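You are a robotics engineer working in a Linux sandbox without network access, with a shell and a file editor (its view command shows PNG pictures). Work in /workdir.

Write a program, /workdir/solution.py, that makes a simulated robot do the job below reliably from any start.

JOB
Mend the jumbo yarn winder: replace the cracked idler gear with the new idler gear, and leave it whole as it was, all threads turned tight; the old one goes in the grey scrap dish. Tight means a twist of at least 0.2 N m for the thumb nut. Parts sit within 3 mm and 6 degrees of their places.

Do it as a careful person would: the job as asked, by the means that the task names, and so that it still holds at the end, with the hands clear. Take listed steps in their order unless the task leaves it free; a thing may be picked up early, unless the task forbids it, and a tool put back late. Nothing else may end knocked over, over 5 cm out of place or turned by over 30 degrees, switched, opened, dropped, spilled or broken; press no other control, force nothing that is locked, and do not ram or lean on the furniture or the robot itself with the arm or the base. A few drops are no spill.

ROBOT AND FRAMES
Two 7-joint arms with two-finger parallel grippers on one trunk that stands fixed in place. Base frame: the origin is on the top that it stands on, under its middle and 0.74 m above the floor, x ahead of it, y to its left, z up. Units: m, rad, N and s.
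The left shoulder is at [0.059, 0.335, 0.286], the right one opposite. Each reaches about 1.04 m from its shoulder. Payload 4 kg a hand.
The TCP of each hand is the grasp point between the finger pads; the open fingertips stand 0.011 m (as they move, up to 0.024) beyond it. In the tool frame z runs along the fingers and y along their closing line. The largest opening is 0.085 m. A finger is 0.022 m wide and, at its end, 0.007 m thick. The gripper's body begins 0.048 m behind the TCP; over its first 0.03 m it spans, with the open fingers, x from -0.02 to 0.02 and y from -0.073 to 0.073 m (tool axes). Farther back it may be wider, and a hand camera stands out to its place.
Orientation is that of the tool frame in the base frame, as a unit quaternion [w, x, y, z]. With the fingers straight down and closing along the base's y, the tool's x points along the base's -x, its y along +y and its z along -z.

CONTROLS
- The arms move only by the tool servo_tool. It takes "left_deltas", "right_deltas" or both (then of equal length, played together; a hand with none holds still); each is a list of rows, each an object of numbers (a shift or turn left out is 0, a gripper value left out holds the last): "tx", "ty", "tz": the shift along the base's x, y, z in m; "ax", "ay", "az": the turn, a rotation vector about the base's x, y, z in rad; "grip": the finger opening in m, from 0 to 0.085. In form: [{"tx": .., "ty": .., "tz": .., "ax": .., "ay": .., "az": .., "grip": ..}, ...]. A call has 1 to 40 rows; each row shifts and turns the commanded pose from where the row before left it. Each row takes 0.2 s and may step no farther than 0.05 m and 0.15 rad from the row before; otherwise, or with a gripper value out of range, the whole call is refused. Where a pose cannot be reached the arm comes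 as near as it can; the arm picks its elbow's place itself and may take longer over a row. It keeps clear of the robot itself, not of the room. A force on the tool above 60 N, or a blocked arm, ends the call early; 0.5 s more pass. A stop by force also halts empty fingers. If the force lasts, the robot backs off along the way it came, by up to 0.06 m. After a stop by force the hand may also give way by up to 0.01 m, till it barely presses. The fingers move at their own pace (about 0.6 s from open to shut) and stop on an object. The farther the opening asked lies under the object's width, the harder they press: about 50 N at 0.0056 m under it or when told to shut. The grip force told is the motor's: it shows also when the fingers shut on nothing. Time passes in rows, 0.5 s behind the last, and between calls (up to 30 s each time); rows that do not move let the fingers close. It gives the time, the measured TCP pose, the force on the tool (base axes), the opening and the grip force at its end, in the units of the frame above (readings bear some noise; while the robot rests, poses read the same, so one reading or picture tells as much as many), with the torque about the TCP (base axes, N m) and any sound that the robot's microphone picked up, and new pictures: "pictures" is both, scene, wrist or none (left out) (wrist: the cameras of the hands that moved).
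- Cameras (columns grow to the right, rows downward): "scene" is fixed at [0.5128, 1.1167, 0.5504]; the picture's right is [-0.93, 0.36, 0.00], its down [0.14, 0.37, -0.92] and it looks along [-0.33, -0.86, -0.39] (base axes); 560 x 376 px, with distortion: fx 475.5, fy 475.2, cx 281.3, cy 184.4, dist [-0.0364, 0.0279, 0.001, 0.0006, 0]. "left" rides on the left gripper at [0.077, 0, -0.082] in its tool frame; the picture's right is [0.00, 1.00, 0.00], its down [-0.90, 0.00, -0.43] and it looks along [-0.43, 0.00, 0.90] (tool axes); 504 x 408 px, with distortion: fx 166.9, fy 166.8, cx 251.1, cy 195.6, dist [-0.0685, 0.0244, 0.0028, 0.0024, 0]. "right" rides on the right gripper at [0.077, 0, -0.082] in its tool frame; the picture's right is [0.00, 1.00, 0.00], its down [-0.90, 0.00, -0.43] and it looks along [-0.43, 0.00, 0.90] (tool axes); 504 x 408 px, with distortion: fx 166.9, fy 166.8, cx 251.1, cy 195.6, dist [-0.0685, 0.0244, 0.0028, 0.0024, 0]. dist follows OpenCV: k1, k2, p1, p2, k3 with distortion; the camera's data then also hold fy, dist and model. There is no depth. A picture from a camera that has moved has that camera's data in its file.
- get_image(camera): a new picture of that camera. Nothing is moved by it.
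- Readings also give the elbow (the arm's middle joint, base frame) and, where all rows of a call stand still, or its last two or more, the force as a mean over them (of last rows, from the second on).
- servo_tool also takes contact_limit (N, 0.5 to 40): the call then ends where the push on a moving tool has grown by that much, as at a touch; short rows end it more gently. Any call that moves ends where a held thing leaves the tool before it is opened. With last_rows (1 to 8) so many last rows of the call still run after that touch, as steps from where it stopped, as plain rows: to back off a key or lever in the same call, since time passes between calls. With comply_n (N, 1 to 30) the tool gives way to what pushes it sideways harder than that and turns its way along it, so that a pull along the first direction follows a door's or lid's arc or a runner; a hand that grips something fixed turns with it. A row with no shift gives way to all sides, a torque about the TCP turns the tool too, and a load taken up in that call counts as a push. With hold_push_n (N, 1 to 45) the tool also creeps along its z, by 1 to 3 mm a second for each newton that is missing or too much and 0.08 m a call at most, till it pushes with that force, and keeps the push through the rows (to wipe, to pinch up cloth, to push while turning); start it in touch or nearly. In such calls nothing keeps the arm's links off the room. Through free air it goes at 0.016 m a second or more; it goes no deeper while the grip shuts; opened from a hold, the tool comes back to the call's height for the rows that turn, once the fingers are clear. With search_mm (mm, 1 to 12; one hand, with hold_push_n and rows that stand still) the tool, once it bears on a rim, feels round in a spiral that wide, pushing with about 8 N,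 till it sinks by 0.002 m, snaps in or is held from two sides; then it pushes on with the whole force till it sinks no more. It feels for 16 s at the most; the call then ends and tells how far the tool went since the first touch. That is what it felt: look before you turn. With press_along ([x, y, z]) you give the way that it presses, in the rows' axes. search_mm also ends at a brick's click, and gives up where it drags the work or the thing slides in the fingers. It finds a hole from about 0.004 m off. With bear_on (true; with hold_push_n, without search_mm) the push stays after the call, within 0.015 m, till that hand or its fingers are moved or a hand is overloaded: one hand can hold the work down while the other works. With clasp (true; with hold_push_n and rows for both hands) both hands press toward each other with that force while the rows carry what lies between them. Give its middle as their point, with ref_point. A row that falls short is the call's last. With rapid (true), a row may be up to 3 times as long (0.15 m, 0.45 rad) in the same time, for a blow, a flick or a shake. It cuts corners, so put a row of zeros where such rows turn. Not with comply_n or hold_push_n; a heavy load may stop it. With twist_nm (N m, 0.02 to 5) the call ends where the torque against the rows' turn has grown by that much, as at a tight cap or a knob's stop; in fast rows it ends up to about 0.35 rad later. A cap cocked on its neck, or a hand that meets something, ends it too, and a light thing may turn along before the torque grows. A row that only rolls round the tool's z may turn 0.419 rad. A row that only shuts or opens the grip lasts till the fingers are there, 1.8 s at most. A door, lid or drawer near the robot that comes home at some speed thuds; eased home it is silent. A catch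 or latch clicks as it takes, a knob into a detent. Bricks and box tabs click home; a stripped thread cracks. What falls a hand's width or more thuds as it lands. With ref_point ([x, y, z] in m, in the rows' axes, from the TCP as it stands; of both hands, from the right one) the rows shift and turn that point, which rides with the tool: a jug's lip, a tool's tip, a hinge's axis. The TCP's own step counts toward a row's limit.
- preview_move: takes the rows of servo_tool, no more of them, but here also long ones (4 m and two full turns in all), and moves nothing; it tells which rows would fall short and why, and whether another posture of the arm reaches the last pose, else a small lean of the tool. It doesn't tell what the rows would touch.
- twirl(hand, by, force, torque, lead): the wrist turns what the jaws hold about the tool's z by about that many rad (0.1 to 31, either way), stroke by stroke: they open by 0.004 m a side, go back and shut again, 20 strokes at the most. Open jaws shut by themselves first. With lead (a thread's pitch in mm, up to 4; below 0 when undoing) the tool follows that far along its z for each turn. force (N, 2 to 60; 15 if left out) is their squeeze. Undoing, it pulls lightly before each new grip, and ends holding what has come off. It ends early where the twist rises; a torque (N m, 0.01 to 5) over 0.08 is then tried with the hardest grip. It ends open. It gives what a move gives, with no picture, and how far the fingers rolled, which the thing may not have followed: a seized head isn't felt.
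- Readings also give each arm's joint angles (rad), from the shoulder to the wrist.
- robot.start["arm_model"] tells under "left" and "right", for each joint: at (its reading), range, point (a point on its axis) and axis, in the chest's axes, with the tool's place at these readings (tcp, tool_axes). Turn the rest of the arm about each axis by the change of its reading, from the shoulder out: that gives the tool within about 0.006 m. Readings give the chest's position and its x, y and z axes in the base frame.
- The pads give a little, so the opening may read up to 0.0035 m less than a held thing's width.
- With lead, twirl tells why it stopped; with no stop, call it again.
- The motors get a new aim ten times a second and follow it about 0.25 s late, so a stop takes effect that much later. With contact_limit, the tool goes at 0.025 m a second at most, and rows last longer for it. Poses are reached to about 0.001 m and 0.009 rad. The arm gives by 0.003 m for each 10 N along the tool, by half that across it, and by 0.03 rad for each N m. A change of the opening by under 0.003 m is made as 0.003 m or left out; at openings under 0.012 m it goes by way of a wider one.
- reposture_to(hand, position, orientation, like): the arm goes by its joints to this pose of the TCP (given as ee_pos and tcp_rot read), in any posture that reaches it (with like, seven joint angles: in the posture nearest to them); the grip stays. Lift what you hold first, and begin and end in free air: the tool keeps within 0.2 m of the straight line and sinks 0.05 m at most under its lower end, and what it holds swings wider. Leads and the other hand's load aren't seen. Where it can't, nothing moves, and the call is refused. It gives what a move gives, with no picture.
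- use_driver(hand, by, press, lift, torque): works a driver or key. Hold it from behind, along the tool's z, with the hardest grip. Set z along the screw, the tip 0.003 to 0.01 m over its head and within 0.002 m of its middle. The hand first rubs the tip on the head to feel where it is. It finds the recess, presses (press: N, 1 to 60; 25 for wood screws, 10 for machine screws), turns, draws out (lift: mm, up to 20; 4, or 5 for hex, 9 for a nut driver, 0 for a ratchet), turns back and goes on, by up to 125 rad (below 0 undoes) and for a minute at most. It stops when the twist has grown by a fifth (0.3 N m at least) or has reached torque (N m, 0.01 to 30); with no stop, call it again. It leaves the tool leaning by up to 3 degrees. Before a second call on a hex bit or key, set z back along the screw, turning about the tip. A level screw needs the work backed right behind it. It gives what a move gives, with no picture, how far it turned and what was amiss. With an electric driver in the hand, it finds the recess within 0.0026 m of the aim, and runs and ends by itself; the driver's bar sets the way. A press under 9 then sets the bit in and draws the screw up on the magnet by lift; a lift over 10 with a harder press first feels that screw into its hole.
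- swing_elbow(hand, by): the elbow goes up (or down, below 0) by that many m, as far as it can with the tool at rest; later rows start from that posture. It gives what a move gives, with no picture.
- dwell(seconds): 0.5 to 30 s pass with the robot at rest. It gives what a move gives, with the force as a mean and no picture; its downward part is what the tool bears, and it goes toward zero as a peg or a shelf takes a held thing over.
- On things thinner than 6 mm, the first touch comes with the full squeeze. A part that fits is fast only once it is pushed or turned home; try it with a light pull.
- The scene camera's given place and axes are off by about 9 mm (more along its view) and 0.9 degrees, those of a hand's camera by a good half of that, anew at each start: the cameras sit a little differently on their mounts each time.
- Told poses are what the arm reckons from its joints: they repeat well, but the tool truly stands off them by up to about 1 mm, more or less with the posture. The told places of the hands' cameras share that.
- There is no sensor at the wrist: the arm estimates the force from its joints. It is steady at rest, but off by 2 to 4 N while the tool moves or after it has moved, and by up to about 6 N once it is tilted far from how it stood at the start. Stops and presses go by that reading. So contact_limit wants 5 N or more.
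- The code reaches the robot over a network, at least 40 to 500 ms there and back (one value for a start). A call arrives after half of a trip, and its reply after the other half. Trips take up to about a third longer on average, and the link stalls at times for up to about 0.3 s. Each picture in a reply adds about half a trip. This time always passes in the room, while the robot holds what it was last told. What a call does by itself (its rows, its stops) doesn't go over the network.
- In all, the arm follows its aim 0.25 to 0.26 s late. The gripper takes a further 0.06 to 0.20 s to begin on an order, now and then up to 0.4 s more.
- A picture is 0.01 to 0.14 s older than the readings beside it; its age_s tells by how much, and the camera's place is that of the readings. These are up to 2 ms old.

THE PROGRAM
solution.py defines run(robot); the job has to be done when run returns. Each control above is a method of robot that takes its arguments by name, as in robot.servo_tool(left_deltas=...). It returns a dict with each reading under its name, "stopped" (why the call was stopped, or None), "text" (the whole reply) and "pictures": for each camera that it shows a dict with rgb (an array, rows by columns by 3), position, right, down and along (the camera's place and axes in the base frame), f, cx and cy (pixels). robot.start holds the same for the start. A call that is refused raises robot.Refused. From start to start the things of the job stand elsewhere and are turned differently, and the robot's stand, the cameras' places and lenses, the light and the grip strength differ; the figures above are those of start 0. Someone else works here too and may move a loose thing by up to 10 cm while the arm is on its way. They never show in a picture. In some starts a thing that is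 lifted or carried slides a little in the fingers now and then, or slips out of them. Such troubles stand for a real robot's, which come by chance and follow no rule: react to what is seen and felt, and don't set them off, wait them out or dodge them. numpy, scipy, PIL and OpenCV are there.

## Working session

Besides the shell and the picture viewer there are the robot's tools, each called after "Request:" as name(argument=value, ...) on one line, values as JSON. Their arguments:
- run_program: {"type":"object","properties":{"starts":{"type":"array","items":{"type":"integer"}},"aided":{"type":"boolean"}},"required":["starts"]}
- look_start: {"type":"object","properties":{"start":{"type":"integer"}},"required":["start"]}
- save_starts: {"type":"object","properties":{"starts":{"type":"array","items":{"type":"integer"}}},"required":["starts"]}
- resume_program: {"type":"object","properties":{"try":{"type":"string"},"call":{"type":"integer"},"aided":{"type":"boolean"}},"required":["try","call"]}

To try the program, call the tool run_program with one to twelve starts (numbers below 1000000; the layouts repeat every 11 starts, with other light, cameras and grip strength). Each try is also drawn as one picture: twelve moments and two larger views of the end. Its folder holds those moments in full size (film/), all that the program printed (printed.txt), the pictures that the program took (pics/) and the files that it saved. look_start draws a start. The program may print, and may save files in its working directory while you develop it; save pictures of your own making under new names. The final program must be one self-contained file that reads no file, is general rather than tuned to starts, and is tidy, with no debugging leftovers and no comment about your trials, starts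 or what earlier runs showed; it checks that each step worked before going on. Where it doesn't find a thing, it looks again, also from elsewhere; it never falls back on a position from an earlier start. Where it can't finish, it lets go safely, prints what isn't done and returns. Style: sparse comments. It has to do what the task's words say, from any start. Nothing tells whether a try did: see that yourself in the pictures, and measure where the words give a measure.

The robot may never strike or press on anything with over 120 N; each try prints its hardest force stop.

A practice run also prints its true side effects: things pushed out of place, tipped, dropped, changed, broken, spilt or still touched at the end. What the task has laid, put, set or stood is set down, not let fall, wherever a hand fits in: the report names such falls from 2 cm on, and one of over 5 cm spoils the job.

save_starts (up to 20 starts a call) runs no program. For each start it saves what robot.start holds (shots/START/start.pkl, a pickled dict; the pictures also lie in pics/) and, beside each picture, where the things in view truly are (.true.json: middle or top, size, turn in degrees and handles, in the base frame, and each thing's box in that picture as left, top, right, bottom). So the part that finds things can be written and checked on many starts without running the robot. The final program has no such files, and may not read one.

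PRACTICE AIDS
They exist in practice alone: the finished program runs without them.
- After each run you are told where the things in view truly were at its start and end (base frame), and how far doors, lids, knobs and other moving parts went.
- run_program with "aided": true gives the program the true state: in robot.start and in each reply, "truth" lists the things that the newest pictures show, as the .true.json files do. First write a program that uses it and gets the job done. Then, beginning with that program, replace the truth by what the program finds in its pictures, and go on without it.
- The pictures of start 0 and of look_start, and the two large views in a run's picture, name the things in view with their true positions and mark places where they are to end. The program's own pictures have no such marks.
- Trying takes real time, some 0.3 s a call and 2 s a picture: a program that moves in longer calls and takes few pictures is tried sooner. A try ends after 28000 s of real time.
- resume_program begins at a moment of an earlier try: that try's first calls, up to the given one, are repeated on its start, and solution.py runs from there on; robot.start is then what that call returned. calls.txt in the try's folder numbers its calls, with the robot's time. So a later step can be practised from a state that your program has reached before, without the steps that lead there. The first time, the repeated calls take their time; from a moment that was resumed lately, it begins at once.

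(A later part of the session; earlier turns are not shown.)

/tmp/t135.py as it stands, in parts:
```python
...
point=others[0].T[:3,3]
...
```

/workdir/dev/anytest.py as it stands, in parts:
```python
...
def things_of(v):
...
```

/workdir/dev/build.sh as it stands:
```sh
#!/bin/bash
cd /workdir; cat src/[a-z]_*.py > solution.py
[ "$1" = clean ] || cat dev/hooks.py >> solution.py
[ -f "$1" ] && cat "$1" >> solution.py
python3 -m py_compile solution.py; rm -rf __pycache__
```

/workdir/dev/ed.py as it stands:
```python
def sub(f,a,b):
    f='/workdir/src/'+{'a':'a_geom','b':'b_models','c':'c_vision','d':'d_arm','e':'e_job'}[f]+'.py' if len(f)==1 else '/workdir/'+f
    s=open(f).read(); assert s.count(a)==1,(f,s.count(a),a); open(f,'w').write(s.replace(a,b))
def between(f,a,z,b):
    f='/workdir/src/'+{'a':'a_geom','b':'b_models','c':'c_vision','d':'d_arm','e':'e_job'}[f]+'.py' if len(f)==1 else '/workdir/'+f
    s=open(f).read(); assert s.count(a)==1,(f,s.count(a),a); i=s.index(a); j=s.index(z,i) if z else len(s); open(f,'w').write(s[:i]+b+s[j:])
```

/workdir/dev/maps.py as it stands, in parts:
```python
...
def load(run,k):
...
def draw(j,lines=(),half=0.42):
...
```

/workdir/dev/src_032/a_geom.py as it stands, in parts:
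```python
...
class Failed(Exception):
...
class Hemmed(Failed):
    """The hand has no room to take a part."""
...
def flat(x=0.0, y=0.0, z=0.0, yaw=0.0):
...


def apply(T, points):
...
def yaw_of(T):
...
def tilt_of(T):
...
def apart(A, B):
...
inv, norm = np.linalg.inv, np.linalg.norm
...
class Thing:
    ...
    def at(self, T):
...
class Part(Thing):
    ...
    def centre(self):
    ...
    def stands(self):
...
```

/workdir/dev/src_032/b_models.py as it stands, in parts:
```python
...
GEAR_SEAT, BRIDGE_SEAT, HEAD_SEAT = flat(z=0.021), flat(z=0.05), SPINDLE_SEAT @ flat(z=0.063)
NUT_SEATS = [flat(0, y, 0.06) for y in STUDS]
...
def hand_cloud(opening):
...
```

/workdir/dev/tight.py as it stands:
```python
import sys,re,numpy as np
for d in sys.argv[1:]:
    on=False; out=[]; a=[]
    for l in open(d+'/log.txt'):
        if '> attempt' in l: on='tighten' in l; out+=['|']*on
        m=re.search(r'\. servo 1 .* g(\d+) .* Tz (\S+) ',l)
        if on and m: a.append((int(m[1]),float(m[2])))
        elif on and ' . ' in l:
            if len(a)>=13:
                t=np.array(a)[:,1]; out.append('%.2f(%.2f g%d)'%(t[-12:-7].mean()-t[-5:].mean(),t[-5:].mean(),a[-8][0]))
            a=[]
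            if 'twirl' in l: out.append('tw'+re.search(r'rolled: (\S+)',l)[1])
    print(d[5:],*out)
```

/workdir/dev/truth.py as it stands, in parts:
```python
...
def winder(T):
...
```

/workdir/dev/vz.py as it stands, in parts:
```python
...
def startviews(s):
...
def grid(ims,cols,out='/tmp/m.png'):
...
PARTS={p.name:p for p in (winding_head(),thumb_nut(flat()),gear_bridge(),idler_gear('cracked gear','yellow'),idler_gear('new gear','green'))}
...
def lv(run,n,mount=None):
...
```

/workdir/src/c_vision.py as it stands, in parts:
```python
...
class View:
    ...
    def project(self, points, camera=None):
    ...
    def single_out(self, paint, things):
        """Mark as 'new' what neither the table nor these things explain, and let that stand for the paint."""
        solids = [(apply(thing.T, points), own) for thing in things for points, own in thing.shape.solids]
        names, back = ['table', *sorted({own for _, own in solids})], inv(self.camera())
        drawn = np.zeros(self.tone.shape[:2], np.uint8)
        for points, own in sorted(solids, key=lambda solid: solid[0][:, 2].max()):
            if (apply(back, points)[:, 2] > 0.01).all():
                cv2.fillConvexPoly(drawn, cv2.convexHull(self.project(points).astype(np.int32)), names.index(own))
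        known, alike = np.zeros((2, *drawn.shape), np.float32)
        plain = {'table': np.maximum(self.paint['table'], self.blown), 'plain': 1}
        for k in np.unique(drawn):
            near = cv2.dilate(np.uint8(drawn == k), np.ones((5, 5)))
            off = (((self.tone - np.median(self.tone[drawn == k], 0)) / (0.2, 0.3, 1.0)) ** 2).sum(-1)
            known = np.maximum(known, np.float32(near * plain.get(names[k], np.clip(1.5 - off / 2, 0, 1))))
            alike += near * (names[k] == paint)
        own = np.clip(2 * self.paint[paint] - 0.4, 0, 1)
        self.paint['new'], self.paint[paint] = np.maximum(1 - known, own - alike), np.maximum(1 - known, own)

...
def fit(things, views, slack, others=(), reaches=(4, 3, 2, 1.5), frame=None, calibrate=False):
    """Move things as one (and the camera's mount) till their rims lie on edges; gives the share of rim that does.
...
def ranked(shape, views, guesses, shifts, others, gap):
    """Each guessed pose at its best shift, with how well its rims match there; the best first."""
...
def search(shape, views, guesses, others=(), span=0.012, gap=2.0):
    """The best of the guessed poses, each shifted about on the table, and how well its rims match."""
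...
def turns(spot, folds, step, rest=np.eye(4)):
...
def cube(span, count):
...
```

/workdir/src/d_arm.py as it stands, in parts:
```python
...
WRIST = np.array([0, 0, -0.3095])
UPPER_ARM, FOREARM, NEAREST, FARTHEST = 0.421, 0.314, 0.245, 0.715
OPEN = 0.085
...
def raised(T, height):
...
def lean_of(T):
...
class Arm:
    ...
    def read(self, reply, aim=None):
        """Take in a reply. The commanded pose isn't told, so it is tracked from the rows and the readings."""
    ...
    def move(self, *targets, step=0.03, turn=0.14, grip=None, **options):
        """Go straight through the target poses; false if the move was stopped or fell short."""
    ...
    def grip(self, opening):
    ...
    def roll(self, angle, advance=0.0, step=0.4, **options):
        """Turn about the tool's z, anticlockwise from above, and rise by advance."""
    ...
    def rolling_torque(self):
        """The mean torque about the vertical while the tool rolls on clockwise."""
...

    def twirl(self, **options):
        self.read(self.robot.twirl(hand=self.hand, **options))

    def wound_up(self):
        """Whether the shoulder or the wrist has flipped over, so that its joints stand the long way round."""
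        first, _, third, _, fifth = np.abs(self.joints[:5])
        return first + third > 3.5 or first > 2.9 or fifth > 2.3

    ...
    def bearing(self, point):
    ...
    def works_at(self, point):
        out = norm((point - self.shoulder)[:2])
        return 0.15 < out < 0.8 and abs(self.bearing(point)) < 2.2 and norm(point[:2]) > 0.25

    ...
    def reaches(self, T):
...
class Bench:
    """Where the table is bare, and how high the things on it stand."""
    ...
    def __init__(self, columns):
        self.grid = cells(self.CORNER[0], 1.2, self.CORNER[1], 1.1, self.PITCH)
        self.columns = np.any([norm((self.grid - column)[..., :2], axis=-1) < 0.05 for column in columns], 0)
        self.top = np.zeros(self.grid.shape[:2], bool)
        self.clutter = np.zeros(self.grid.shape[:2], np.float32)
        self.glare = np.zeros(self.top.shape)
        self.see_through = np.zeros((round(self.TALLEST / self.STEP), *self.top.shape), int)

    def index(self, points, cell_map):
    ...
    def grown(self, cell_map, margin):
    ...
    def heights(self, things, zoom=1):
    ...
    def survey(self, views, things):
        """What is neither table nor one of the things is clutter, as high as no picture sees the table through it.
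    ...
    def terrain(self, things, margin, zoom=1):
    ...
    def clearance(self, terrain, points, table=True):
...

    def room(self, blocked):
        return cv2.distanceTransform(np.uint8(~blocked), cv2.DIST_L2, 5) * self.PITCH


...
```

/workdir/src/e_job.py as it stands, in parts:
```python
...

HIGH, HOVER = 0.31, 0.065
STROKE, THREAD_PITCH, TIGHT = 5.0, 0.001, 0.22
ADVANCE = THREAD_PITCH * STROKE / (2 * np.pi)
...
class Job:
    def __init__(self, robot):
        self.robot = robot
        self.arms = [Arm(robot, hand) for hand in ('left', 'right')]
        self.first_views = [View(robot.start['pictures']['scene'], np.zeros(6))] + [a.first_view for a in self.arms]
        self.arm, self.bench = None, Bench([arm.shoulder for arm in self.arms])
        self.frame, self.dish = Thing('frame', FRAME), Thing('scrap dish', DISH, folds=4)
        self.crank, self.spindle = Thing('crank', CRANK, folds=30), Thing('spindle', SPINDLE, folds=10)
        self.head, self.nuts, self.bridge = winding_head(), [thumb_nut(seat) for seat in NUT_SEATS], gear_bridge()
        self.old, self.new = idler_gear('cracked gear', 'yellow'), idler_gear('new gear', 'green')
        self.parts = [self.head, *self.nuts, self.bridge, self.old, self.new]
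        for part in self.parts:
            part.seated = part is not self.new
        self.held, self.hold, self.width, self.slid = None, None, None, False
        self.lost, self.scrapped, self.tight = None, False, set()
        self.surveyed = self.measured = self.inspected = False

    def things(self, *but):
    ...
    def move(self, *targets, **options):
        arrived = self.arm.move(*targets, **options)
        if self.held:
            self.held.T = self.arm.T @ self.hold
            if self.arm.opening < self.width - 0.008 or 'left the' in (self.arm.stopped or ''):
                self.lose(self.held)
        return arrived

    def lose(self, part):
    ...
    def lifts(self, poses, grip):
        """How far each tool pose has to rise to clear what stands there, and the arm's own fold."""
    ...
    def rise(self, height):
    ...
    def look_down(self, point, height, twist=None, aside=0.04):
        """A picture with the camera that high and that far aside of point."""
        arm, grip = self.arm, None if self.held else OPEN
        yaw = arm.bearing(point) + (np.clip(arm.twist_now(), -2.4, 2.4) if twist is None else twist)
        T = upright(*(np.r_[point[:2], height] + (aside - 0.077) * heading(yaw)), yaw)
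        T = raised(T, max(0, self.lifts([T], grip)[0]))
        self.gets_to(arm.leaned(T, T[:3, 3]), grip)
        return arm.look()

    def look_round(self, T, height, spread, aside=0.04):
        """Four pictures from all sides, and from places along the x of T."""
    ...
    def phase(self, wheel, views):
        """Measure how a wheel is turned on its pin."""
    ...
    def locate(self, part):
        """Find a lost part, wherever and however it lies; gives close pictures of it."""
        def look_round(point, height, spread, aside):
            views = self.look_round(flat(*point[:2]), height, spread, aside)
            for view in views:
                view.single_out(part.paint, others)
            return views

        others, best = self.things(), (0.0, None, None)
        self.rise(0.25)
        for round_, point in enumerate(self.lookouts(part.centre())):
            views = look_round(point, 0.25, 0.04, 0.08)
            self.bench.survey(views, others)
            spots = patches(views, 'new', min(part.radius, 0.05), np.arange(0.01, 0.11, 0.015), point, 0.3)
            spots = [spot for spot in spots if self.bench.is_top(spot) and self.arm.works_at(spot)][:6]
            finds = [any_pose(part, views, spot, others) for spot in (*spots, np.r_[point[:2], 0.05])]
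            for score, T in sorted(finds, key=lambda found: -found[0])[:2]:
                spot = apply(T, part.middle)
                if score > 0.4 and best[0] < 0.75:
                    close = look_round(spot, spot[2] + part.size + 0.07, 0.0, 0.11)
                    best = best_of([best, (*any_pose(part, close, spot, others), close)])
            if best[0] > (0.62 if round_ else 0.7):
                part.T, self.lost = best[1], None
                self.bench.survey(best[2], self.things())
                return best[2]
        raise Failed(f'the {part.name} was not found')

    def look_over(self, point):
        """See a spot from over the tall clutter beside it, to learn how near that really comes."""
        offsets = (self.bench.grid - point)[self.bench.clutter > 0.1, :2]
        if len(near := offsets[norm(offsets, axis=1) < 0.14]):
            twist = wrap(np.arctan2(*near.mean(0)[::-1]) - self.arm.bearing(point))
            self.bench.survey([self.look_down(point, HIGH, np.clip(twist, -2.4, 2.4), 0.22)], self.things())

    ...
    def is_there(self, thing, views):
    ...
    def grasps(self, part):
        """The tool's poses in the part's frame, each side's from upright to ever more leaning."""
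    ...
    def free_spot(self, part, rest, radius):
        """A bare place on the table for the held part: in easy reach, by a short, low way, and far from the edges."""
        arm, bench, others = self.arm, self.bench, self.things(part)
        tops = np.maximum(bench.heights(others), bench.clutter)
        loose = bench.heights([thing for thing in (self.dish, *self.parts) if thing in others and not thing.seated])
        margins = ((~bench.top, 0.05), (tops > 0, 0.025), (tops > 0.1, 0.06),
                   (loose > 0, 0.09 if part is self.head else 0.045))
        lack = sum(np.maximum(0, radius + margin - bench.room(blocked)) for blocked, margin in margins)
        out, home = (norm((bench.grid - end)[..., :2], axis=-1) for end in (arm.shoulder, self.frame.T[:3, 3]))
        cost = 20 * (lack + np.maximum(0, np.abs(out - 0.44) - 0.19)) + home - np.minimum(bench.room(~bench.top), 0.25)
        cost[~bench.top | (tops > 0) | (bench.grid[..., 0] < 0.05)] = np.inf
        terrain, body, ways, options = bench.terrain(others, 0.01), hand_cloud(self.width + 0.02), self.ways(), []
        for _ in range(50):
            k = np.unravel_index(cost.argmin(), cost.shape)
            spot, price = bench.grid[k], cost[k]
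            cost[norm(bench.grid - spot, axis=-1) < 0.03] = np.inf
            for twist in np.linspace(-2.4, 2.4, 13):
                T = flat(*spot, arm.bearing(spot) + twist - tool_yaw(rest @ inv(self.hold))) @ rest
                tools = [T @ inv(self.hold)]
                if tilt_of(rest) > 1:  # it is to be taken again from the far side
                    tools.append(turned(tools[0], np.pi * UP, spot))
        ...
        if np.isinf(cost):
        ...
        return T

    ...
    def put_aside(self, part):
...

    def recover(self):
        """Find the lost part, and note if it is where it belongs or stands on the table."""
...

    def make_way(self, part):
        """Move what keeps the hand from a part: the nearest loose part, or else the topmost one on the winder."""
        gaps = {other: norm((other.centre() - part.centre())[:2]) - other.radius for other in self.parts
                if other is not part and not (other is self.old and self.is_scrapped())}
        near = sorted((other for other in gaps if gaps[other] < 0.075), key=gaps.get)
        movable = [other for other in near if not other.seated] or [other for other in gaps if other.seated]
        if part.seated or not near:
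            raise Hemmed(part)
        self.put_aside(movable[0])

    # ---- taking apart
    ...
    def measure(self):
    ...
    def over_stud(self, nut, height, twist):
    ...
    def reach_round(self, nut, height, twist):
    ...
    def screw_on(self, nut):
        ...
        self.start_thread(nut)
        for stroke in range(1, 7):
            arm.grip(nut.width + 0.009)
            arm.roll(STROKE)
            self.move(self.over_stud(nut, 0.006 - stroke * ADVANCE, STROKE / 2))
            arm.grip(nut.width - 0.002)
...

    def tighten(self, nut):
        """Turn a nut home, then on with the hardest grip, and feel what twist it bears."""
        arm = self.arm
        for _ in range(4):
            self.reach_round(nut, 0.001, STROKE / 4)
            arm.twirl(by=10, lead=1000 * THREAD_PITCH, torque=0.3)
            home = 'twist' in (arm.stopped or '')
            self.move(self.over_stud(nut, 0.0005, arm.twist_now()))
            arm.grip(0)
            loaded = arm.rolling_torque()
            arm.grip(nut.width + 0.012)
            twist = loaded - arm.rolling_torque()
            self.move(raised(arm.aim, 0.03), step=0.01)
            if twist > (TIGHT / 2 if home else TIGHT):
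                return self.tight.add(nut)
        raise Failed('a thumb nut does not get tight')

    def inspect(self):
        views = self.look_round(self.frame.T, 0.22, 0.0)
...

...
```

```bash
cd /workdir && cat > /tmp/e1.py <<'E'
from ed import *
sub('c',"""        own = np.clip(2 * self.paint[paint] - 0.4, 0, 1)
""","""        grounds = sum(self.paint[name] for name in {'table', 'wood', 'white', 'grey', 'dark', paint})
        own = np.clip(2 * self.paint[paint] / (grounds + 0.15) - 0.4, 0, 1)
""")
between('d',"    def twirl(self","    def wound_up","")
sub('d',"0.314, 0.245, 0.715","0.314, 0.25, 0.715")
sub('e',"""or ''):
                self.lose(self.held)""","""or ''):
                self.arm.grip(self.width + 0.006)
                self.lose(self.held)""")
sub('d',"""        out = norm((point - self.shoulder)[:2])
        return 0.15 < out < 0.8 and abs(self.bearing(point)) < 2.2 and norm(point[:2]) > 0.25""",
"""        return 0.1 < norm((point - self.shoulder)[:2]) < 0.8 and abs(self.bearing(point)) < 2.2""")
sub('e',"5.0, 0.001, 0.22","5.0, 0.001, 0.2")
sub('e',"for stroke in range(1, 7):","for stroke in range(1, 8):")
sub('e',"self.over_stud(nut, 0.006 - stroke * ADVANCE, STROKE / 2)","self.over_stud(nut, max(0.006 - stroke * ADVANCE, 0.001), STROKE / 2)")
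between('e',"    def tighten(self","    def inspect",'''    def tighten(self, nut):
        """Turn a nut on with the hardest grip till it is felt to bear the twist."""
        arm = self.arm
        for _ in range(10):
            self.reach_round(nut, 0.0005, STROKE / 4)
            arm.grip(0)
            arm.roll(-STROKE / 2)
            loaded = arm.rolling_torque()
            arm.grip(nut.width + 0.012)
            twist = loaded - arm.rolling_torque()
            self.move(raised(arm.aim, 0.03), step=0.01)
            if twist > TIGHT:
                return self.tight.add(nut)
        raise Failed('a thumb nut does not get tight')

''')
E
dev/py /tmp/e1.py; dev/py /tmp/t135.py | tail -3; dev/py dev/anytest.py runs/028* runs/029* runs/032* > /tmp/any_new2.txt; paste <(sed -E 's/ old [0-9.]+ t[0-9]+ *//; s/ [0-9]+s$//' /tmp/any_new.txt) <(sed -E 's/.* new//; s/ true t[0-9-]+ */ /; s/ [0-9]+s$//' /tmp/any_new2.txt) | sed 's/_start/ /; s/  */ /g' | python3 -c "
import sys,re
for l in sys.stdin:
    m=re.findall(r'(-?\d\.\d\d) t(\d+)',l)
    if abs(float(m[0][0])-float(m[1][0]))>.02 or abs(int(m[0][1])-int(m[1][1]))>2: print(l.strip())"
cat > /tmp/v.py <<'E'
from maps import *
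run='032_start136'; n=len(glob.glob('runs/'+run+'/v*.pkl')); k=len(glob.glob('runs/'+run+'/ck*.pkl'))
import re
ns=[int(m[1]) for l in open('runs/'+run+'/log.txt') if (m:=re.search(r'OFF gear bridge.* v(\d+)',l))]; print(ns)
d=pickle.load(open('runs/'+run+'/start.pkl','rb'))
grid([draw(load(run,k-1)),lv(run,ns[-1]).rgb[:,:,::-1],d['pictures']['scene']['rgb'][:,:,::-1]],3)
E
dev/py /tmp/v.py
```

```text
[0.467 0.19  0.01 ] 0.44 [0.4706 0.1864 0.0225] 0.0
[0.47  0.187 0.05 ] 0.42 [0.4703 0.1865 0.023 ] 0.0
[('frame', np.float64(0.0011)), ('crank', np.float64(-0.0018)), ('spindle', np.float64(-0.0011))] -0.23258893737581718 0.45127264
029 118 thumb nut v19 new 0.96 t0 true t6 d1	 0.93 t0 d1
029 119 thumb nut v22 new 0.92 t44 true t45 d1	 0.86 t43 d1
029 122 cracked gear v40 new 0.75 t138 true t136 d2	 0.77 t137 d2
032 141 thumb nut v67 new 1.00 t0 true t0 d2	 1.07 t20 d1
[36]
```

View /tmp/m.png

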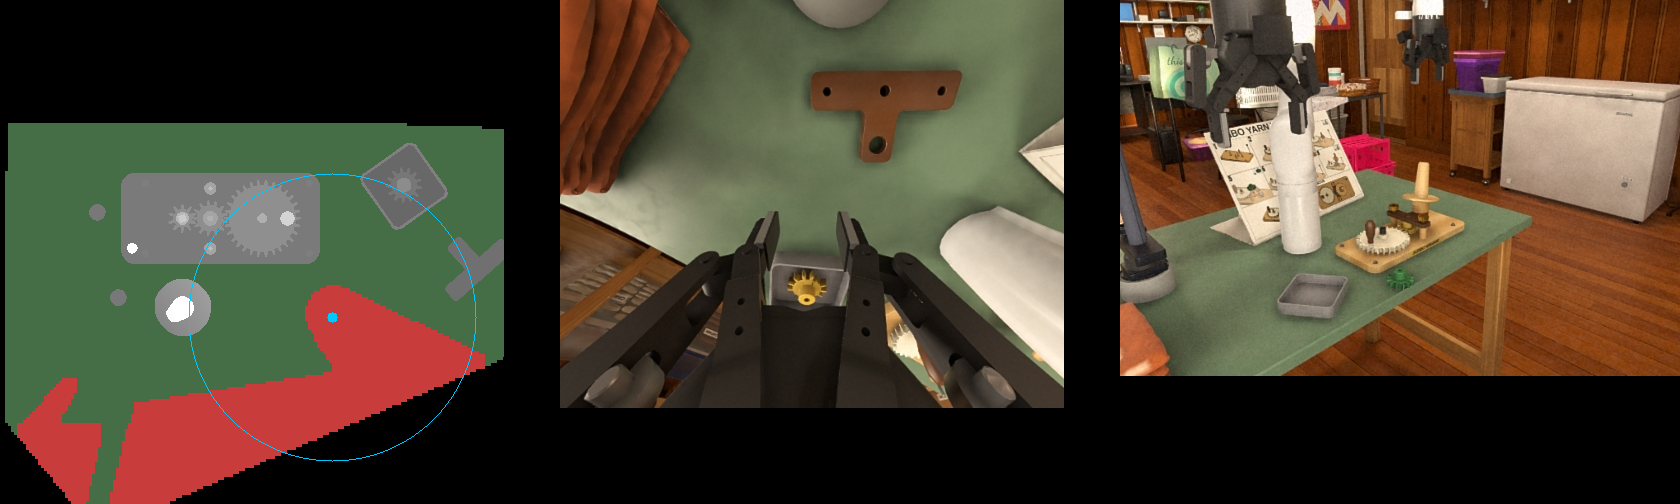

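```bash
cd /workdir && cat > /tmp/v.py <<'E'
from maps import *
ims=[]
def mark(v):
    im=v.rgb[:,:,::-1].copy()
    for z in np.arange(0,.61,.1):
        p=v.project(np.array([0,0,z])); cv2.circle(im,tuple(p.astype(int).tolist()),2,(255,0,255),-1); cv2.putText(im,'%.1f'%z,tuple((p+4).astype(int).tolist()),0,.35,(0,255,255),1)
    return im
for s in (1,3,5): ims.append(mark(startviews(s)[1]['scene']))
for n in (38,39,40): ims.append(mark(lv('032_start136',n)))
grid(ims,3)
E
dev/py /tmp/v.py
```

```text
(no output)
```

View /tmp/m.png

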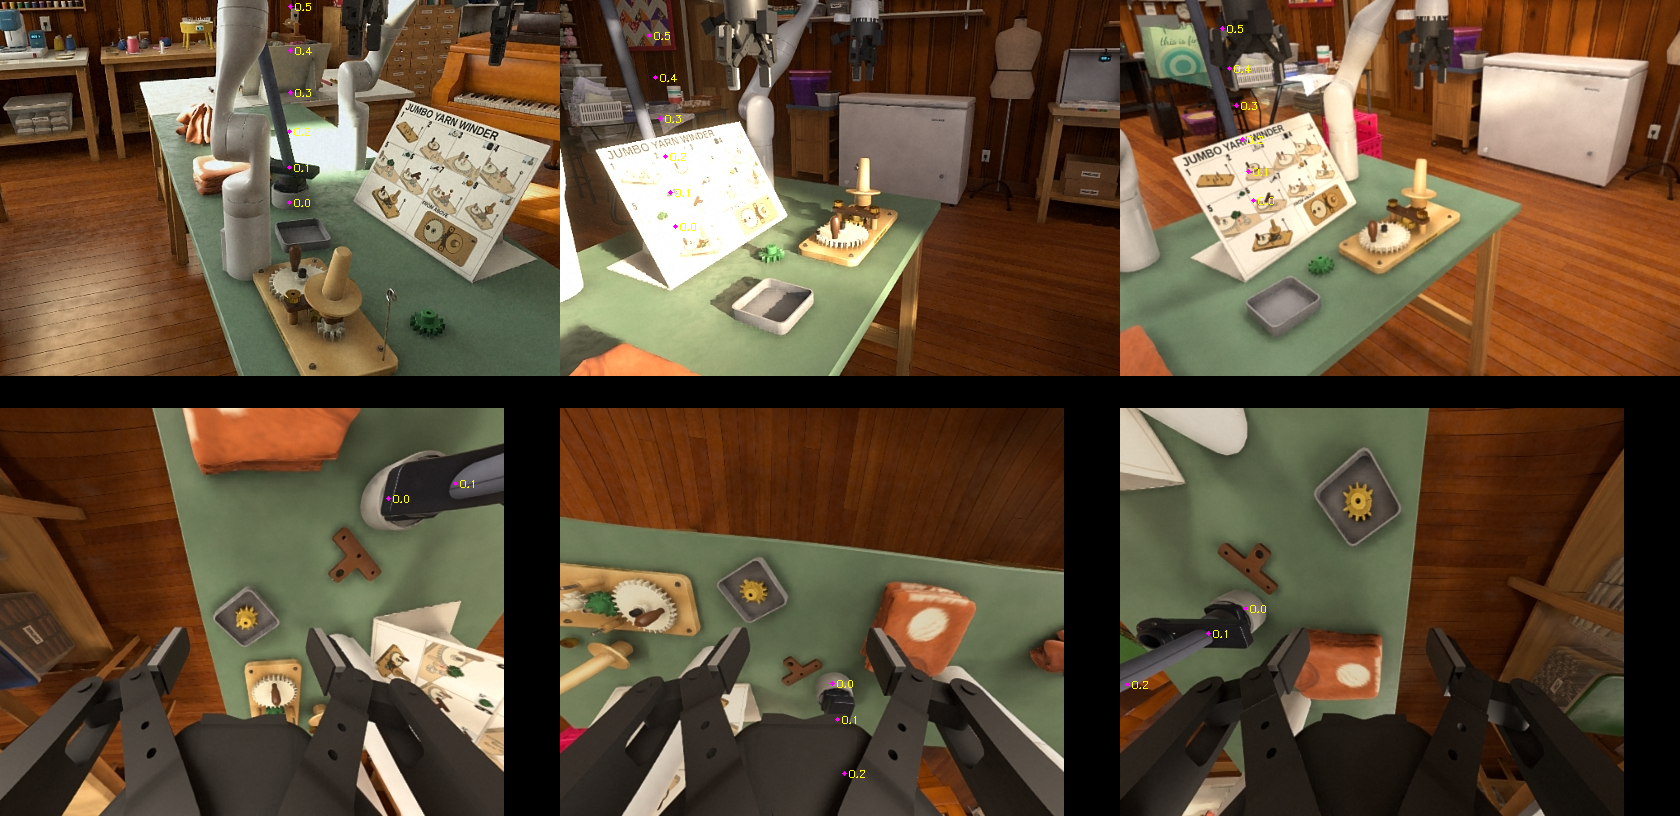

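```bash
cd /workdir && cat > /tmp/e1.py <<'E'
from ed import *
sub('c',"""        grounds = sum(self.paint[name] for name in {'table', 'wood', 'white', 'grey', 'dark', paint})
        own = np.clip(2 * self.paint[paint] / (grounds + 0.15) - 0.4, 0, 1)
""","""        own = np.clip(2 * self.paint[paint] - 0.4, 0, 1)
""")
sub('e',"Bench([arm.shoulder for arm in self.arms])","Bench([np.zeros(3), *(arm.shoulder for arm in self.arms)])")
sub('e',"HIGH, HOVER = 0.31, 0.065","HIGH, HOVER, OFF_TRUNK = 0.31, 0.065, 0.17")
sub('e',"""        T = raised(T, max(0, self.lifts([T], grip)[0]))
""","""        T[:2, 3] *= max(1, OFF_TRUNK / norm(T[:2, 3]))
        T = raised(T, max(0, self.lifts([T], grip)[0]))
""")
sub('d',"""        return 0.1 < norm((point - self.shoulder)[:2]) < 0.8 and abs(self.bearing(point)) < 2.2""",
"""        out = norm((point - self.shoulder)[:2])
        return 0.1 < out < 0.8 and abs(self.bearing(point)) < 2.2 and norm(point[:2]) > 0.07""")
between('e',"    def recover(self","    def make_way",'''    def sits(self, part, views, share):
        """Whether pictures show a part on its seat, by that share of its rim."""
        trial = part.at(part.T)
        return (fit([trial], views, (0.003, 0.003, 0.003, 0.05, 0.05, 0.1), self.things(part)) > share
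                and apart(trial.T, self.frame.T @ part.seat) < 0.003 and tilt_of(trial.T) < 0.1)

    def is_back_on_seat(self, part):
        """Whether a part that is known to be over its seat has come down onto it."""
        seat = self.frame.T @ part.seat
        if norm((part.T - seat)[:2, 3]) > 0.005 or tilt_of(part.T) > 0.2:
            return False
        trial = part.at(seat @ flat(yaw=yaw_of(inv(seat) @ part.T) * part.is_round))
        views = self.look_round(seat, trial.centre()[2] + part.size + 0.09, 0.0, 0.09)
        if part.is_round:
            self.phase(trial, views)
        if self.sits(trial, views, 0.5):
            part.T, part.seated = trial.T, True
        return part.seated

    def recover(self):
        """Find the lost part, and note if it is where it belongs or stands on the table."""
        part = self.lost
        self.rise(0.25)
        if self.is_back_on_seat(part):
            self.lost = None
            return
        views = self.locate(part)
        off = inv(self.frame.T @ part.seat) @ part.T
        if norm(off[:3, 3]) < 0.003 and tilt_of(off) < 0.07 and (part.is_round or abs(yaw_of(off)) < 0.05):
            part.T, part.seated = self.frame.T @ part.seat @ flat(yaw=yaw_of(off) * part.is_round), True
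        elif part.stands():
            part.T = flat(*part.T[:2, 3], 0, yaw_of(part.T))
            self.is_there(part, views)
        self.look_over(part.centre())

''')
E
dev/py /tmp/e1.py; cat > /tmp/seat.py <<'E'
# share of the seat hypothesis with the part present / absent / held above, from recorded views
from anytest import *
import re
for run in ['032_start%d'%k for k in (130,131,133,135,137,141)]:
    log=open('runs/'+run+'/log.txt').read(); out=[]
    def views(tag,n):
        m=re.search('> '+tag+r'.*?look (\d+)',log,re.S); return m and [lv(run,int(m[1])+k) for k in range(n)]
    V=views('measure',4)
    def test(V,name,T,dz=0):
        o=[t for t in things_of(V[0]) if not (t.name==name and apart(t.T,T)<.01)]; p=PARTS[name].at(raised(T,dz))
        if p.is_round:
            yaws=np.linspace(-np.pi,np.pi,max(8,64//p.folds),endpoint=False)/p.folds
            p.T=search(p.shape,V,[p.T@flat(yaw=y) for y in yaws],o,span=.001,gap=1.5)[1]
        s=fit([p],V,(.003,.003,.003,.05,.05,.1),o); return '%.2f/%.1f'%(s,1e3*apart(p.T,raised(T,dz)))
    F=V[0].things[0].T
    print(run[9:],'present',test(V,'cracked gear',F@GEAR_SEAT),test(V,'gear bridge',F@BRIDGE_SEAT),test(V,'thumb nut',F@NUT_SEATS[0]),
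      'high',test(V,'cracked gear',F@GEAR_SEAT,.012),test(V,'gear bridge',F@BRIDGE_SEAT,-.009),test(V,'thumb nut',F@NUT_SEATS[0],-.006),'absent',test(V,'winding head',F@HEAD_SEAT),end=' ')
    V=views('fit_gear',1)
    if V: print(*[test(V,n,F@s) for n,s in (('cracked gear',GEAR_SEAT),('new gear',GEAR_SEAT),('gear bridge',BRIDGE_SEAT),('thumb nut',NUT_SEATS[0]))])
    else: V=[lv(run,n) for n in range(34,38)]; print('| fell back',test(V,'cracked gear',F@GEAR_SEAT),test(V,'cracked gear',F@GEAR_SEAT,.012))
E
dev/py /tmp/seat.py
```

```text
130 present 0.78/0.5 0.88/0.3 0.84/0.4 high 0.62/2.3 0.87/8.8 0.85/5.5 absent 0.17/2.3 0.16/1.2 0.17/1.2 0.13/0.7 0.25/1.5
131 present 0.59/0.2 0.90/0.2 0.87/0.8 high 0.53/0.9 0.89/8.8 0.82/5.1 absent 0.21/1.2 0.19/1.2 0.19/1.0 0.20/1.1 0.18/3.0
133 present 0.77/0.5 0.82/0.3 0.79/0.7 high 0.56/0.7 0.83/8.6 0.80/5.0 absent 0.19/2.3 0.25/2.3 0.20/1.2 0.19/1.2 0.08/2.0
135 present 0.62/0.3 0.90/0.8 0.86/0.8 high 0.62/1.0 0.89/9.0 0.85/5.7 absent 0.21/2.0 | fell back 0.75/0.8 0.60/2.6
137 present 0.72/0.7 0.83/0.7 0.85/0.8 high 0.59/1.2 0.82/9.2 0.84/5.8 absent 0.15/1.3 0.22/1.1 0.33/2.0 0.17/1.3 0.20/1.5
141 present 0.76/1.8 0.80/0.6 0.81/1.0 high 0.72/1.7 0.80/8.2 0.83/4.7 absent 0.21/0.9 0.24/1.2 0.18/1.1 0.23/3.0 0.24/0.5
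```

```bash
cd /workdir && cat > /tmp/e1.py <<'E'
from ed import *
between('e',"        trial = part.at(seat @ flat(yaw=yaw_of(inv(seat)","    def make_way",'''        views = self.look_round(seat, seat[2, 3] + part.height + 0.11, 0.0, 0.09)
        guesses = [raised(seat, lift) @ turn for lift in (0, 0.006, 0.012)
                   for turn in turns((0, 0), part.folds, part.fine_turn / 2 if part.is_round else 7)]
        T = search(part.shape, views, guesses, self.things(), span=0.001, gap=1.5)[1]
        return T if T is not None and self.sits(part.at(T), views, 0.5) else None

    def recover(self):
        """Find the lost part, and note if it is where it belongs or stands on the table."""
        part = self.lost
        self.rise(0.25)
        if (T := self.found_on_seat(part)) is None:
            T, views = self.locate(part)
        part.T, self.lost = T, None
        off = inv(self.frame.T @ part.seat) @ part.T
        if norm(off[:3, 3]) < 0.003 and tilt_of(off) < 0.07 and (part.is_round or abs(yaw_of(off)) < 0.05):
            part.T, part.seated = self.frame.T @ part.seat @ flat(yaw=yaw_of(off) * part.is_round), True
        elif part.stands():
            part.T = flat(*part.T[:2, 3], 0, yaw_of(part.T))
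            self.is_there(part, views)
        self.look_over(part.centre())

''')
between('e',"    def is_back_on_seat","        views = self.look_round(seat",'''    def found_on_seat(self, part):
        """The pose of a part that was lost over its seat, if it has come down onto it."""
        seat = self.frame.T @ part.seat
        if norm((part.T - seat)[:2, 3]) > 0.005:
            return None
''')
E
dev/py /tmp/e1.py; cat > /tmp/e2.py <<'E'
from ed import *
between('e',"    def found_on_seat","    def make_way",'''    def is_on_seat(self, part):
        """Look whether a part that was lost over its seat has come down onto it."""
        seat = self.frame.T @ part.seat
        if norm((part.T - seat)[:2, 3]) > 0.005:
            return False
        views = self.look_round(seat, seat[2, 3] + part.height + 0.11, 0.0, 0.09)
        guesses = [raised(seat, lift) @ turn for lift in (0, 0.006, 0.012)
                   for turn in turns((0, 0), part.folds, part.fine_turn / 2 if part.is_round else 2 * np.pi)]
        part.T = ranked(part.shape, views, guesses, cube(0.0005, 3), self.things(), 1.5)[0][1]
        return apart(part.T, seat) < 0.003 and self.sits(part, views, 0.5)

    def recover(self):
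        """Find the lost part, and note if it is where it belongs."""
        part, seat = self.lost, self.frame.T @ self.lost.seat
        self.rise(0.25)
        if not self.is_on_seat(part):
            self.locate(part)
        self.lost, off = None, inv(seat) @ part.T
        if norm(off[:3, 3]) < 0.003 and tilt_of(off) < 0.07 and (part.is_round or abs(yaw_of(off)) < 0.05):
            part.T, part.seated = seat @ flat(yaw=yaw_of(off) * part.is_round), True
        else:
            self.look_over(part.centre())

''')
sub('e','''wherever and however it lies; gives close pictures of it."""''','''wherever and however it lies."""''')
sub('e',"""        others, best = self.things(), (0.0, None, None)
        self.rise(0.25)
""","""        others, best = self.things(), (0.0, None, None)
""")
sub('e',"""                part.T, self.lost = best[1], None
                self.bench.survey(best[2], self.things())
                return best[2]
""","""                _, part.T, close = best
                if part.stands():
                    part.T = flat(*part.T[:2, 3], 0, yaw_of(part.T))
                    self.is_there(part, close)
                return self.bench.survey(close, others + [part])
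""")
sub('e',"""            trial = part.at(part.T)
            share = fit([trial], views, (0.003, 0.003, 0.003, 0.05, 0.05, 0.1), self.things(part))
            if share < 0.3 or apart(trial.T, self.frame.T @ part.seat) > 0.003 or tilt_of(trial.T) > 0.1:
""","""            if not self.sits(part, views, 0.3):
""")
E
dev/py /tmp/e2.py; cat > /tmp/seat2.py <<'E'
from anytest import *
import re
for run in ['032_start%d'%k for k in (130,131,133,135,137,141)]:
    log=open('runs/'+run+'/log.txt').read(); m=re.search(r'> measure.*?look (\d+)',log,re.S)
    for n0 in [int(m[1])]+[34]*(run[-3:]=='135'):
        V=[lv(run,n0+k) for k in range(4)]; o=[t for t in things_of(V[0]) if t.name!='cracked gear']; p=PARTS['cracked gear']; seat=V[0].things[0].T@GEAR_SEAT
        print(run,[round(ranked(p.shape,V,[raised(seat,l)@t for t in turns((0,0),13,p.fine_turn/2)],cube(.0005,3),o,1.5)[0][0],2).item() for l in (-.012,-.006,0,.006,.012)])
E
dev/py /tmp/seat2.py; dev/py dev/resume.py 032_start135 8; grep -E '# step|> attempt' runs/032_start136/log.txt | tail -4
```

```text
032_start130 [0.2, 0.25, 0.32, 0.33, 0.28]
032_start131 [0.18, 0.19, 0.23, 0.24, 0.23]
032_start133 [0.2, 0.22, 0.26, 0.26, 0.25]
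032_start135 [0.16, 0.19, 0.24, 0.25, 0.23]
032_start135 [0.24, 0.25, 0.27, 0.26, 0.24]
032_start137 [0.23, 0.29, 0.37, 0.37, 0.3]
032_start141 [0.23, 0.29, 0.35, 0.36, 0.3]
resume 032_start135 call 202
 467.3 c209 > attempt fit_bridge 
 467.3 c209   # step 8 call 209
 486.3 c220 > attempt recover 
 486.3 c220   # step 9 call 220
```

```bash
cd /workdir && dev/py -c "
from ed import *
sub('e','for lift in (0, 0.006, 0.012)','for lift in (0, 0.012)')" && cat > /tmp/x135.py <<'E'

_work = Job.work
def work(self):
    self.arm.grip(0.03); _work(self)
Job.work = work
E
dev/py dev/resume.py 032_start135 8 /tmp/x135.py
```

```text
resume 032_start135 call 202
```

Request:
resume_program(try="032_start135", call=202, aided=true)

```text
start 135: the program ran to its end; ended at 952 s after 279 calls; force stops 0; side effects: none; picture: runs/034_start135/film.png
truly, at the start (base frame, m): crank wheel middle [0.47, 0.1, 0.054], turned 90.0 degrees; spindle gear middle [0.47, 0.233, 0.05], turned 108.0 degrees; idler gear middle [0.353, -0.029, 0.014], turned 66.0 degrees; gear bridge middle [0.47, 0.211, 0.055], turned 90.0 degrees; winding head middle [0.47, 0.234, 0.125], turned 108.0 degrees; axle cap middle [0.47, 0.1, 0.051], turned 90.0 degrees; thumb nut middle [0.52, 0.187, 0.068], turned 90.0 degrees; thumb nut middle [0.42, 0.187, 0.068], turned 90.0 degrees; cracked idler gear middle [0.468, 0.187, 0.035], turned 90.0 degrees; grey scrap dish top [0.47, -0.19, 0.003], turned 90.0 degrees; winder leaflet middle [0.159, -0.019, 0.133], turned 90.0 degrees; grey scrap dish middle [0.47, -0.19, 0.011], turned 90.0 degrees
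truly, at the end (base frame, m): crank wheel middle [0.47, 0.1, 0.054], turned 90.0 degrees; idler gear middle [0.47, 0.186, 0.035], turned -22.0 degrees; gear bridge middle [0.47, 0.211, 0.055], turned 90.0 degrees; winding head middle [0.47, 0.233, 0.125], turned 108.0 degrees; thumb nut middle [0.52, 0.187, 0.068], turned 175.0 degrees; cracked idler gear middle [0.468, -0.19, 0.018], turned 71.0 degrees; grey scrap dish top [0.47, -0.19, 0.003], turned 90.0 degrees; grey scrap dish middle [0.47, -0.19, 0.011], turned 90.0 degrees; winder leaflet middle [0.159, -0.019, 0.133], turned 90.0 degrees; folded orange t-shirt middle [0.454, -0.493, 0.052], turned 90.0 degrees; folded orange t-shirt middle [0.452, -0.5, 0.031], turned 91.0 degrees; folded orange t-shirt middle [0.464, -0.494, 0.01], turned 89.0 degrees
t 950.7 looks 44
```

```bash
cd /workdir && grep -A40 '> is_on_seat' runs/034_start135/log.txt | grep -E 'fit|<.*(sits|is_on)' | cut -c1-200; dev/py dev/tight.py runs/034*; dev/py dev/rec2.py runs/034*; dev/py dev/resume.py 032_start136 9
```

```text
 459.0 c215         fit cracked gear [v0,v1,v2,v3] (470.2 186.8 21.5 y90.0 t0.0) -> (470.1 186.7 21.3 y90.8 t0.3) share 0.66 TRUE d=[2.2 0.  1.2] y90 t0 
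 459.0 c215       < sits True 
 459.0 c215     < is_on_seat True 
034_start135 | 0.23(-0.00 g46) | 0.32(-0.02 g46)
== 034_start135 slid | c249!! aim_at_seat Anew() | slid
resume 032_start136 call 220
```

Request:
resume_program(try="032_start136", call=220, aided=true)

```text
start 136: the program ran to its end; ended at 578 s after 29 calls; force stops 0; side effects: none; picture: runs/035_start136/film.png
truly, at the start (base frame, m): crank wheel middle [0.22, 0.45, 0.054], turned 90.0 degrees; idler gear middle [0.352, 0.373, 0.014], turned 50.0 degrees; gear bridge middle [0.22, 0.561, 0.055], turned 90.0 degrees; winding head middle [0.22, 0.584, 0.125], turned 108.0 degrees; axle cap middle [0.22, 0.45, 0.051], turned 90.0 degrees; thumb nut middle [0.27, 0.537, 0.068], turned 90.0 degrees; thumb nut middle [0.17, 0.537, 0.068], turned 90.0 degrees; cracked idler gear middle [0.218, 0.537, 0.035], turned 90.0 degrees; grey scrap dish top [0.274, 0.214, 0.003], turned -145.0 degrees
truly, at the end (base frame, m): crank wheel middle [0.22, 0.45, 0.054], turned 90.0 degrees; spindle gear middle [0.22, 0.583, 0.05], turned 108.0 degrees; idler gear middle [0.22, 0.537, 0.035], turned -48.0 degrees; gear bridge middle [0.06, 0.112, 0.005], turned 44.0 degrees; winding head middle [0.071, 0.582, 0.062], turned 128.0 degrees; axle cap middle [0.22, 0.45, 0.051], turned 90.0 degrees; thumb nut middle [0.088, 0.69, 0.008], turned 166.0 degrees; thumb nut middle [0.23, 0.726, 0.008], turned 106.0 degrees; cracked idler gear middle [0.273, 0.214, 0.018], turned 94.0 degrees; grey scrap dish top [0.274, 0.214, 0.003], turned -145.0 degrees; folded orange t-shirt middle [0.204, -0.143, 0.052], turned 90.0 degrees; folded orange t-shirt middle [0.202, -0.15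, 0.031], turned 91.0 degrees; folded orange t-shirt middle [0.214, -0.144, 0.01], turned 89.0 degrees; grey scrap dish middle [0.274, 0.214, 0.011], turned -145.0 degrees
Stopped because the hand does not get at the gear bridge. Not done: put back the gear bridge; put back a thumb nut; put back a thumb nut; tighten a thumb nut; tighten a thumb nut; put back the winding head; check the result
t 575.6 looks 9
```

```bash
cd /workdir && dev/py dev/rec2.py runs/035*; cat > /tmp/v.py <<'E'
from maps import *
run='035_start136'; k=max(int(f[-6:-4]) for f in glob.glob('runs/'+run+'/ck*.pkl'))
j=load(run,k); b=j.bench; z=6
h=b.heights(j.things(),z); kr=lambda m:np.kron(m,np.ones((z,z)))
im=np.zeros(h.shape+(3,),np.uint8); im[kr(b.top)>0]=(70,110,70); c=kr(b.clutter); im[c>0]=cv2.applyColorMap(np.uint8(c/0.28*255),cv2.COLORMAP_JET)[c>0]; im[h>0]=200
i=b.index(j.bridge.T[:3,3],h); r=250; im=im[i[0]-r:i[0]+r,i[1]-r:i[1]+r][::-1,::-1]
grid([im,lv(run,8).rgb[:,:,::-1]],2)
part=j.bridge; arm=j.arm; body=hand_cloud(part.width+.014); t=b.terrain(j.things(part),.005)
for leanings in j.grasps(part):
    us=[G for G in leanings if arm.reaches(part.T@G)]; print(len(us),[ (round(np.degrees(lean_of(G))),round(arm.twist(part.T@G),2),round(b.clearance(t,apply(part.T@G,body),False),3)) for G in us[:3]])
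print(norm(apply(part.T@leanings[0],WRIST)-arm.shoulder))
E
dev/py /tmp/v.py
```

```text
== 035_start136 c244 SHORT | c245 SHORT | c246 SHORT | c247 SHORT | c248!! plan_rescue Hemmed('the hand does not get at the gear bridge') | make_way gear bridge  | c248!! make_way Hemmed('the hand does not get at the gear bridge')
34 [(7, np.float64(-0.84), np.float64(-0.199)), (8, np.float64(-0.84), np.float64(-0.201)), (9, np.float64(-0.83), np.float64(-0.203))]
34 [(7, np.float64(2.3), np.float64(-0.132)), (8, np.float64(2.31), np.float64(-0.133)), (9, np.float64(2.31), np.float64(-0.134))]
0.22305879079133079
```

View /tmp/m.png

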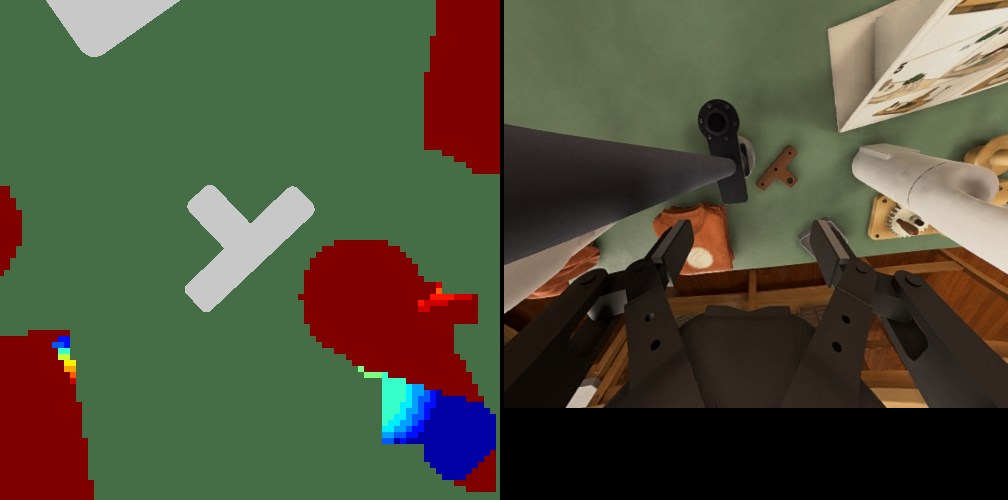

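```bash
cd /workdir && cat > /tmp/e1.py <<'E'
from ed import *
sub('e',"""        offsets = (self.bench.grid - point)[self.bench.clutter > 0.1, :2]
""","""        bench = self.bench
        offsets = (bench.grid - point)[(bench.clutter > 0.1) & (bench.room(bench.columns) > 0.1), :2]
""")
sub('e',"            self.bench.survey([self.look_down(point, HIGH,","            bench.survey([self.look_down(point, HIGH,")
sub('e',"""        if part.seated or not near:
            raise Hemmed(part)
        self.put_aside(movable[0])
""","""        if near and not part.seated:
            self.put_aside(movable[0])
        elif not self.bench.trim():
            raise Hemmed(part)
""")
sub('e','''or else the topmost one on the winder."""''','''or else the topmost one on the winder.

        If no part is in the way, the hand may come closer to the clutter."""''')
sub('d',"""    def room(self, blocked):""",'''    def trim(self):
        """Take some of the margin off the clutter; false if none is left."""
        self.trims += 1
        if self.trims <= 2:
            self.clutter = -self.grown(-self.clutter, 0.015)
        return self.trims <= 2

    def room(self, blocked):''')
sub('d',"        self.glare = np.zeros(self.top.shape)\n","        self.glare, self.trims = np.zeros(self.top.shape), 0\n")
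sub('e',"""        cost = 20 * (lack + np.maximum(0, np.abs(out - 0.44) - 0.19)) + home - np.minimum(bench.room(~bench.top), 0.25)
""","""        spare = np.minimum(bench.room(~bench.top), 0.25) + np.minimum(bench.room(bench.clutter > 0.1), 0.18)
        cost = 20 * (lack + np.maximum(0, np.abs(out - 0.44) - 0.19)) + home - spare
""")
E
dev/py /tmp/e1.py; dev/py dev/resume.py 032_start136 9
```

```text
resume 032_start136 call 220
```

Request:
resume_program(try="032_start136", call=220, aided=true)

```text
start 136: the program ran to its end; ended at 1053 s after 256 calls; force stops 0; side effects: none; picture: runs/036_start136/film.png
truly, at the start (base frame, m): crank wheel middle [0.22, 0.45, 0.054], turned 90.0 degrees; idler gear middle [0.352, 0.373, 0.014], turned 50.0 degrees; gear bridge middle [0.22, 0.561, 0.055], turned 90.0 degrees; winding head middle [0.22, 0.584, 0.125], turned 108.0 degrees; axle cap middle [0.22, 0.45, 0.051], turned 90.0 degrees; thumb nut middle [0.27, 0.537, 0.068], turned 90.0 degrees; thumb nut middle [0.17, 0.537, 0.068], turned 90.0 degrees; cracked idler gear middle [0.218, 0.537, 0.035], turned 90.0 degrees; grey scrap dish top [0.274, 0.214, 0.003], turned -145.0 degrees
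truly, at the end (base frame, m): crank wheel middle [0.22, 0.45, 0.054], turned 90.0 degrees; idler gear middle [0.22, 0.537, 0.035], turned -48.0 degrees; gear bridge middle [0.22, 0.561, 0.055], turned 90.0 degrees; winding head middle [0.22, 0.584, 0.125], turned 106.0 degrees; axle cap middle [0.22, 0.45, 0.051], turned 90.0 degrees; thumb nut middle [0.27, 0.537, 0.068], turned 126.0 degrees; thumb nut middle [0.17, 0.537, 0.068], turned -153.0 degrees; cracked idler gear middle [0.273, 0.214, 0.018], turned 94.0 degrees; grey scrap dish top [0.274, 0.214, 0.003], turned -145.0 degrees; grey scrap dish middle [0.274, 0.214, 0.011], turned -145.0 degrees; folded orange t-shirt middle [0.204, -0.143, 0.052], turned 90.0 degrees; folded orange t-shirt middle [0.202, -0.15, 0.031], turned 91.0 degrees; folded orange t-shirt middle [0.214, -0.144, 0.01], turned 89.0 degrees; winder leaflet middle [-0.151, 0.438, 0.133], turned 99.0 degrees
t 1051.6 looks 35
```

```bash
cd /workdir && dev/py dev/rec2.py runs/036*; dev/py dev/tight.py runs/036*; dev/build.sh
```

```text
== 036_start136 c243!! plan_rescue Hemmed('the hand does not get at the gear bridge') | make_way gear bridge  | c243!! plan_rescue Hemmed('the hand does not get at the gear bridge') | make_way gear bridge  | c253!! fetch Anew()
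036_start136 | 0.25(-0.10 g38) | 0.30(-0.13 g38)
```

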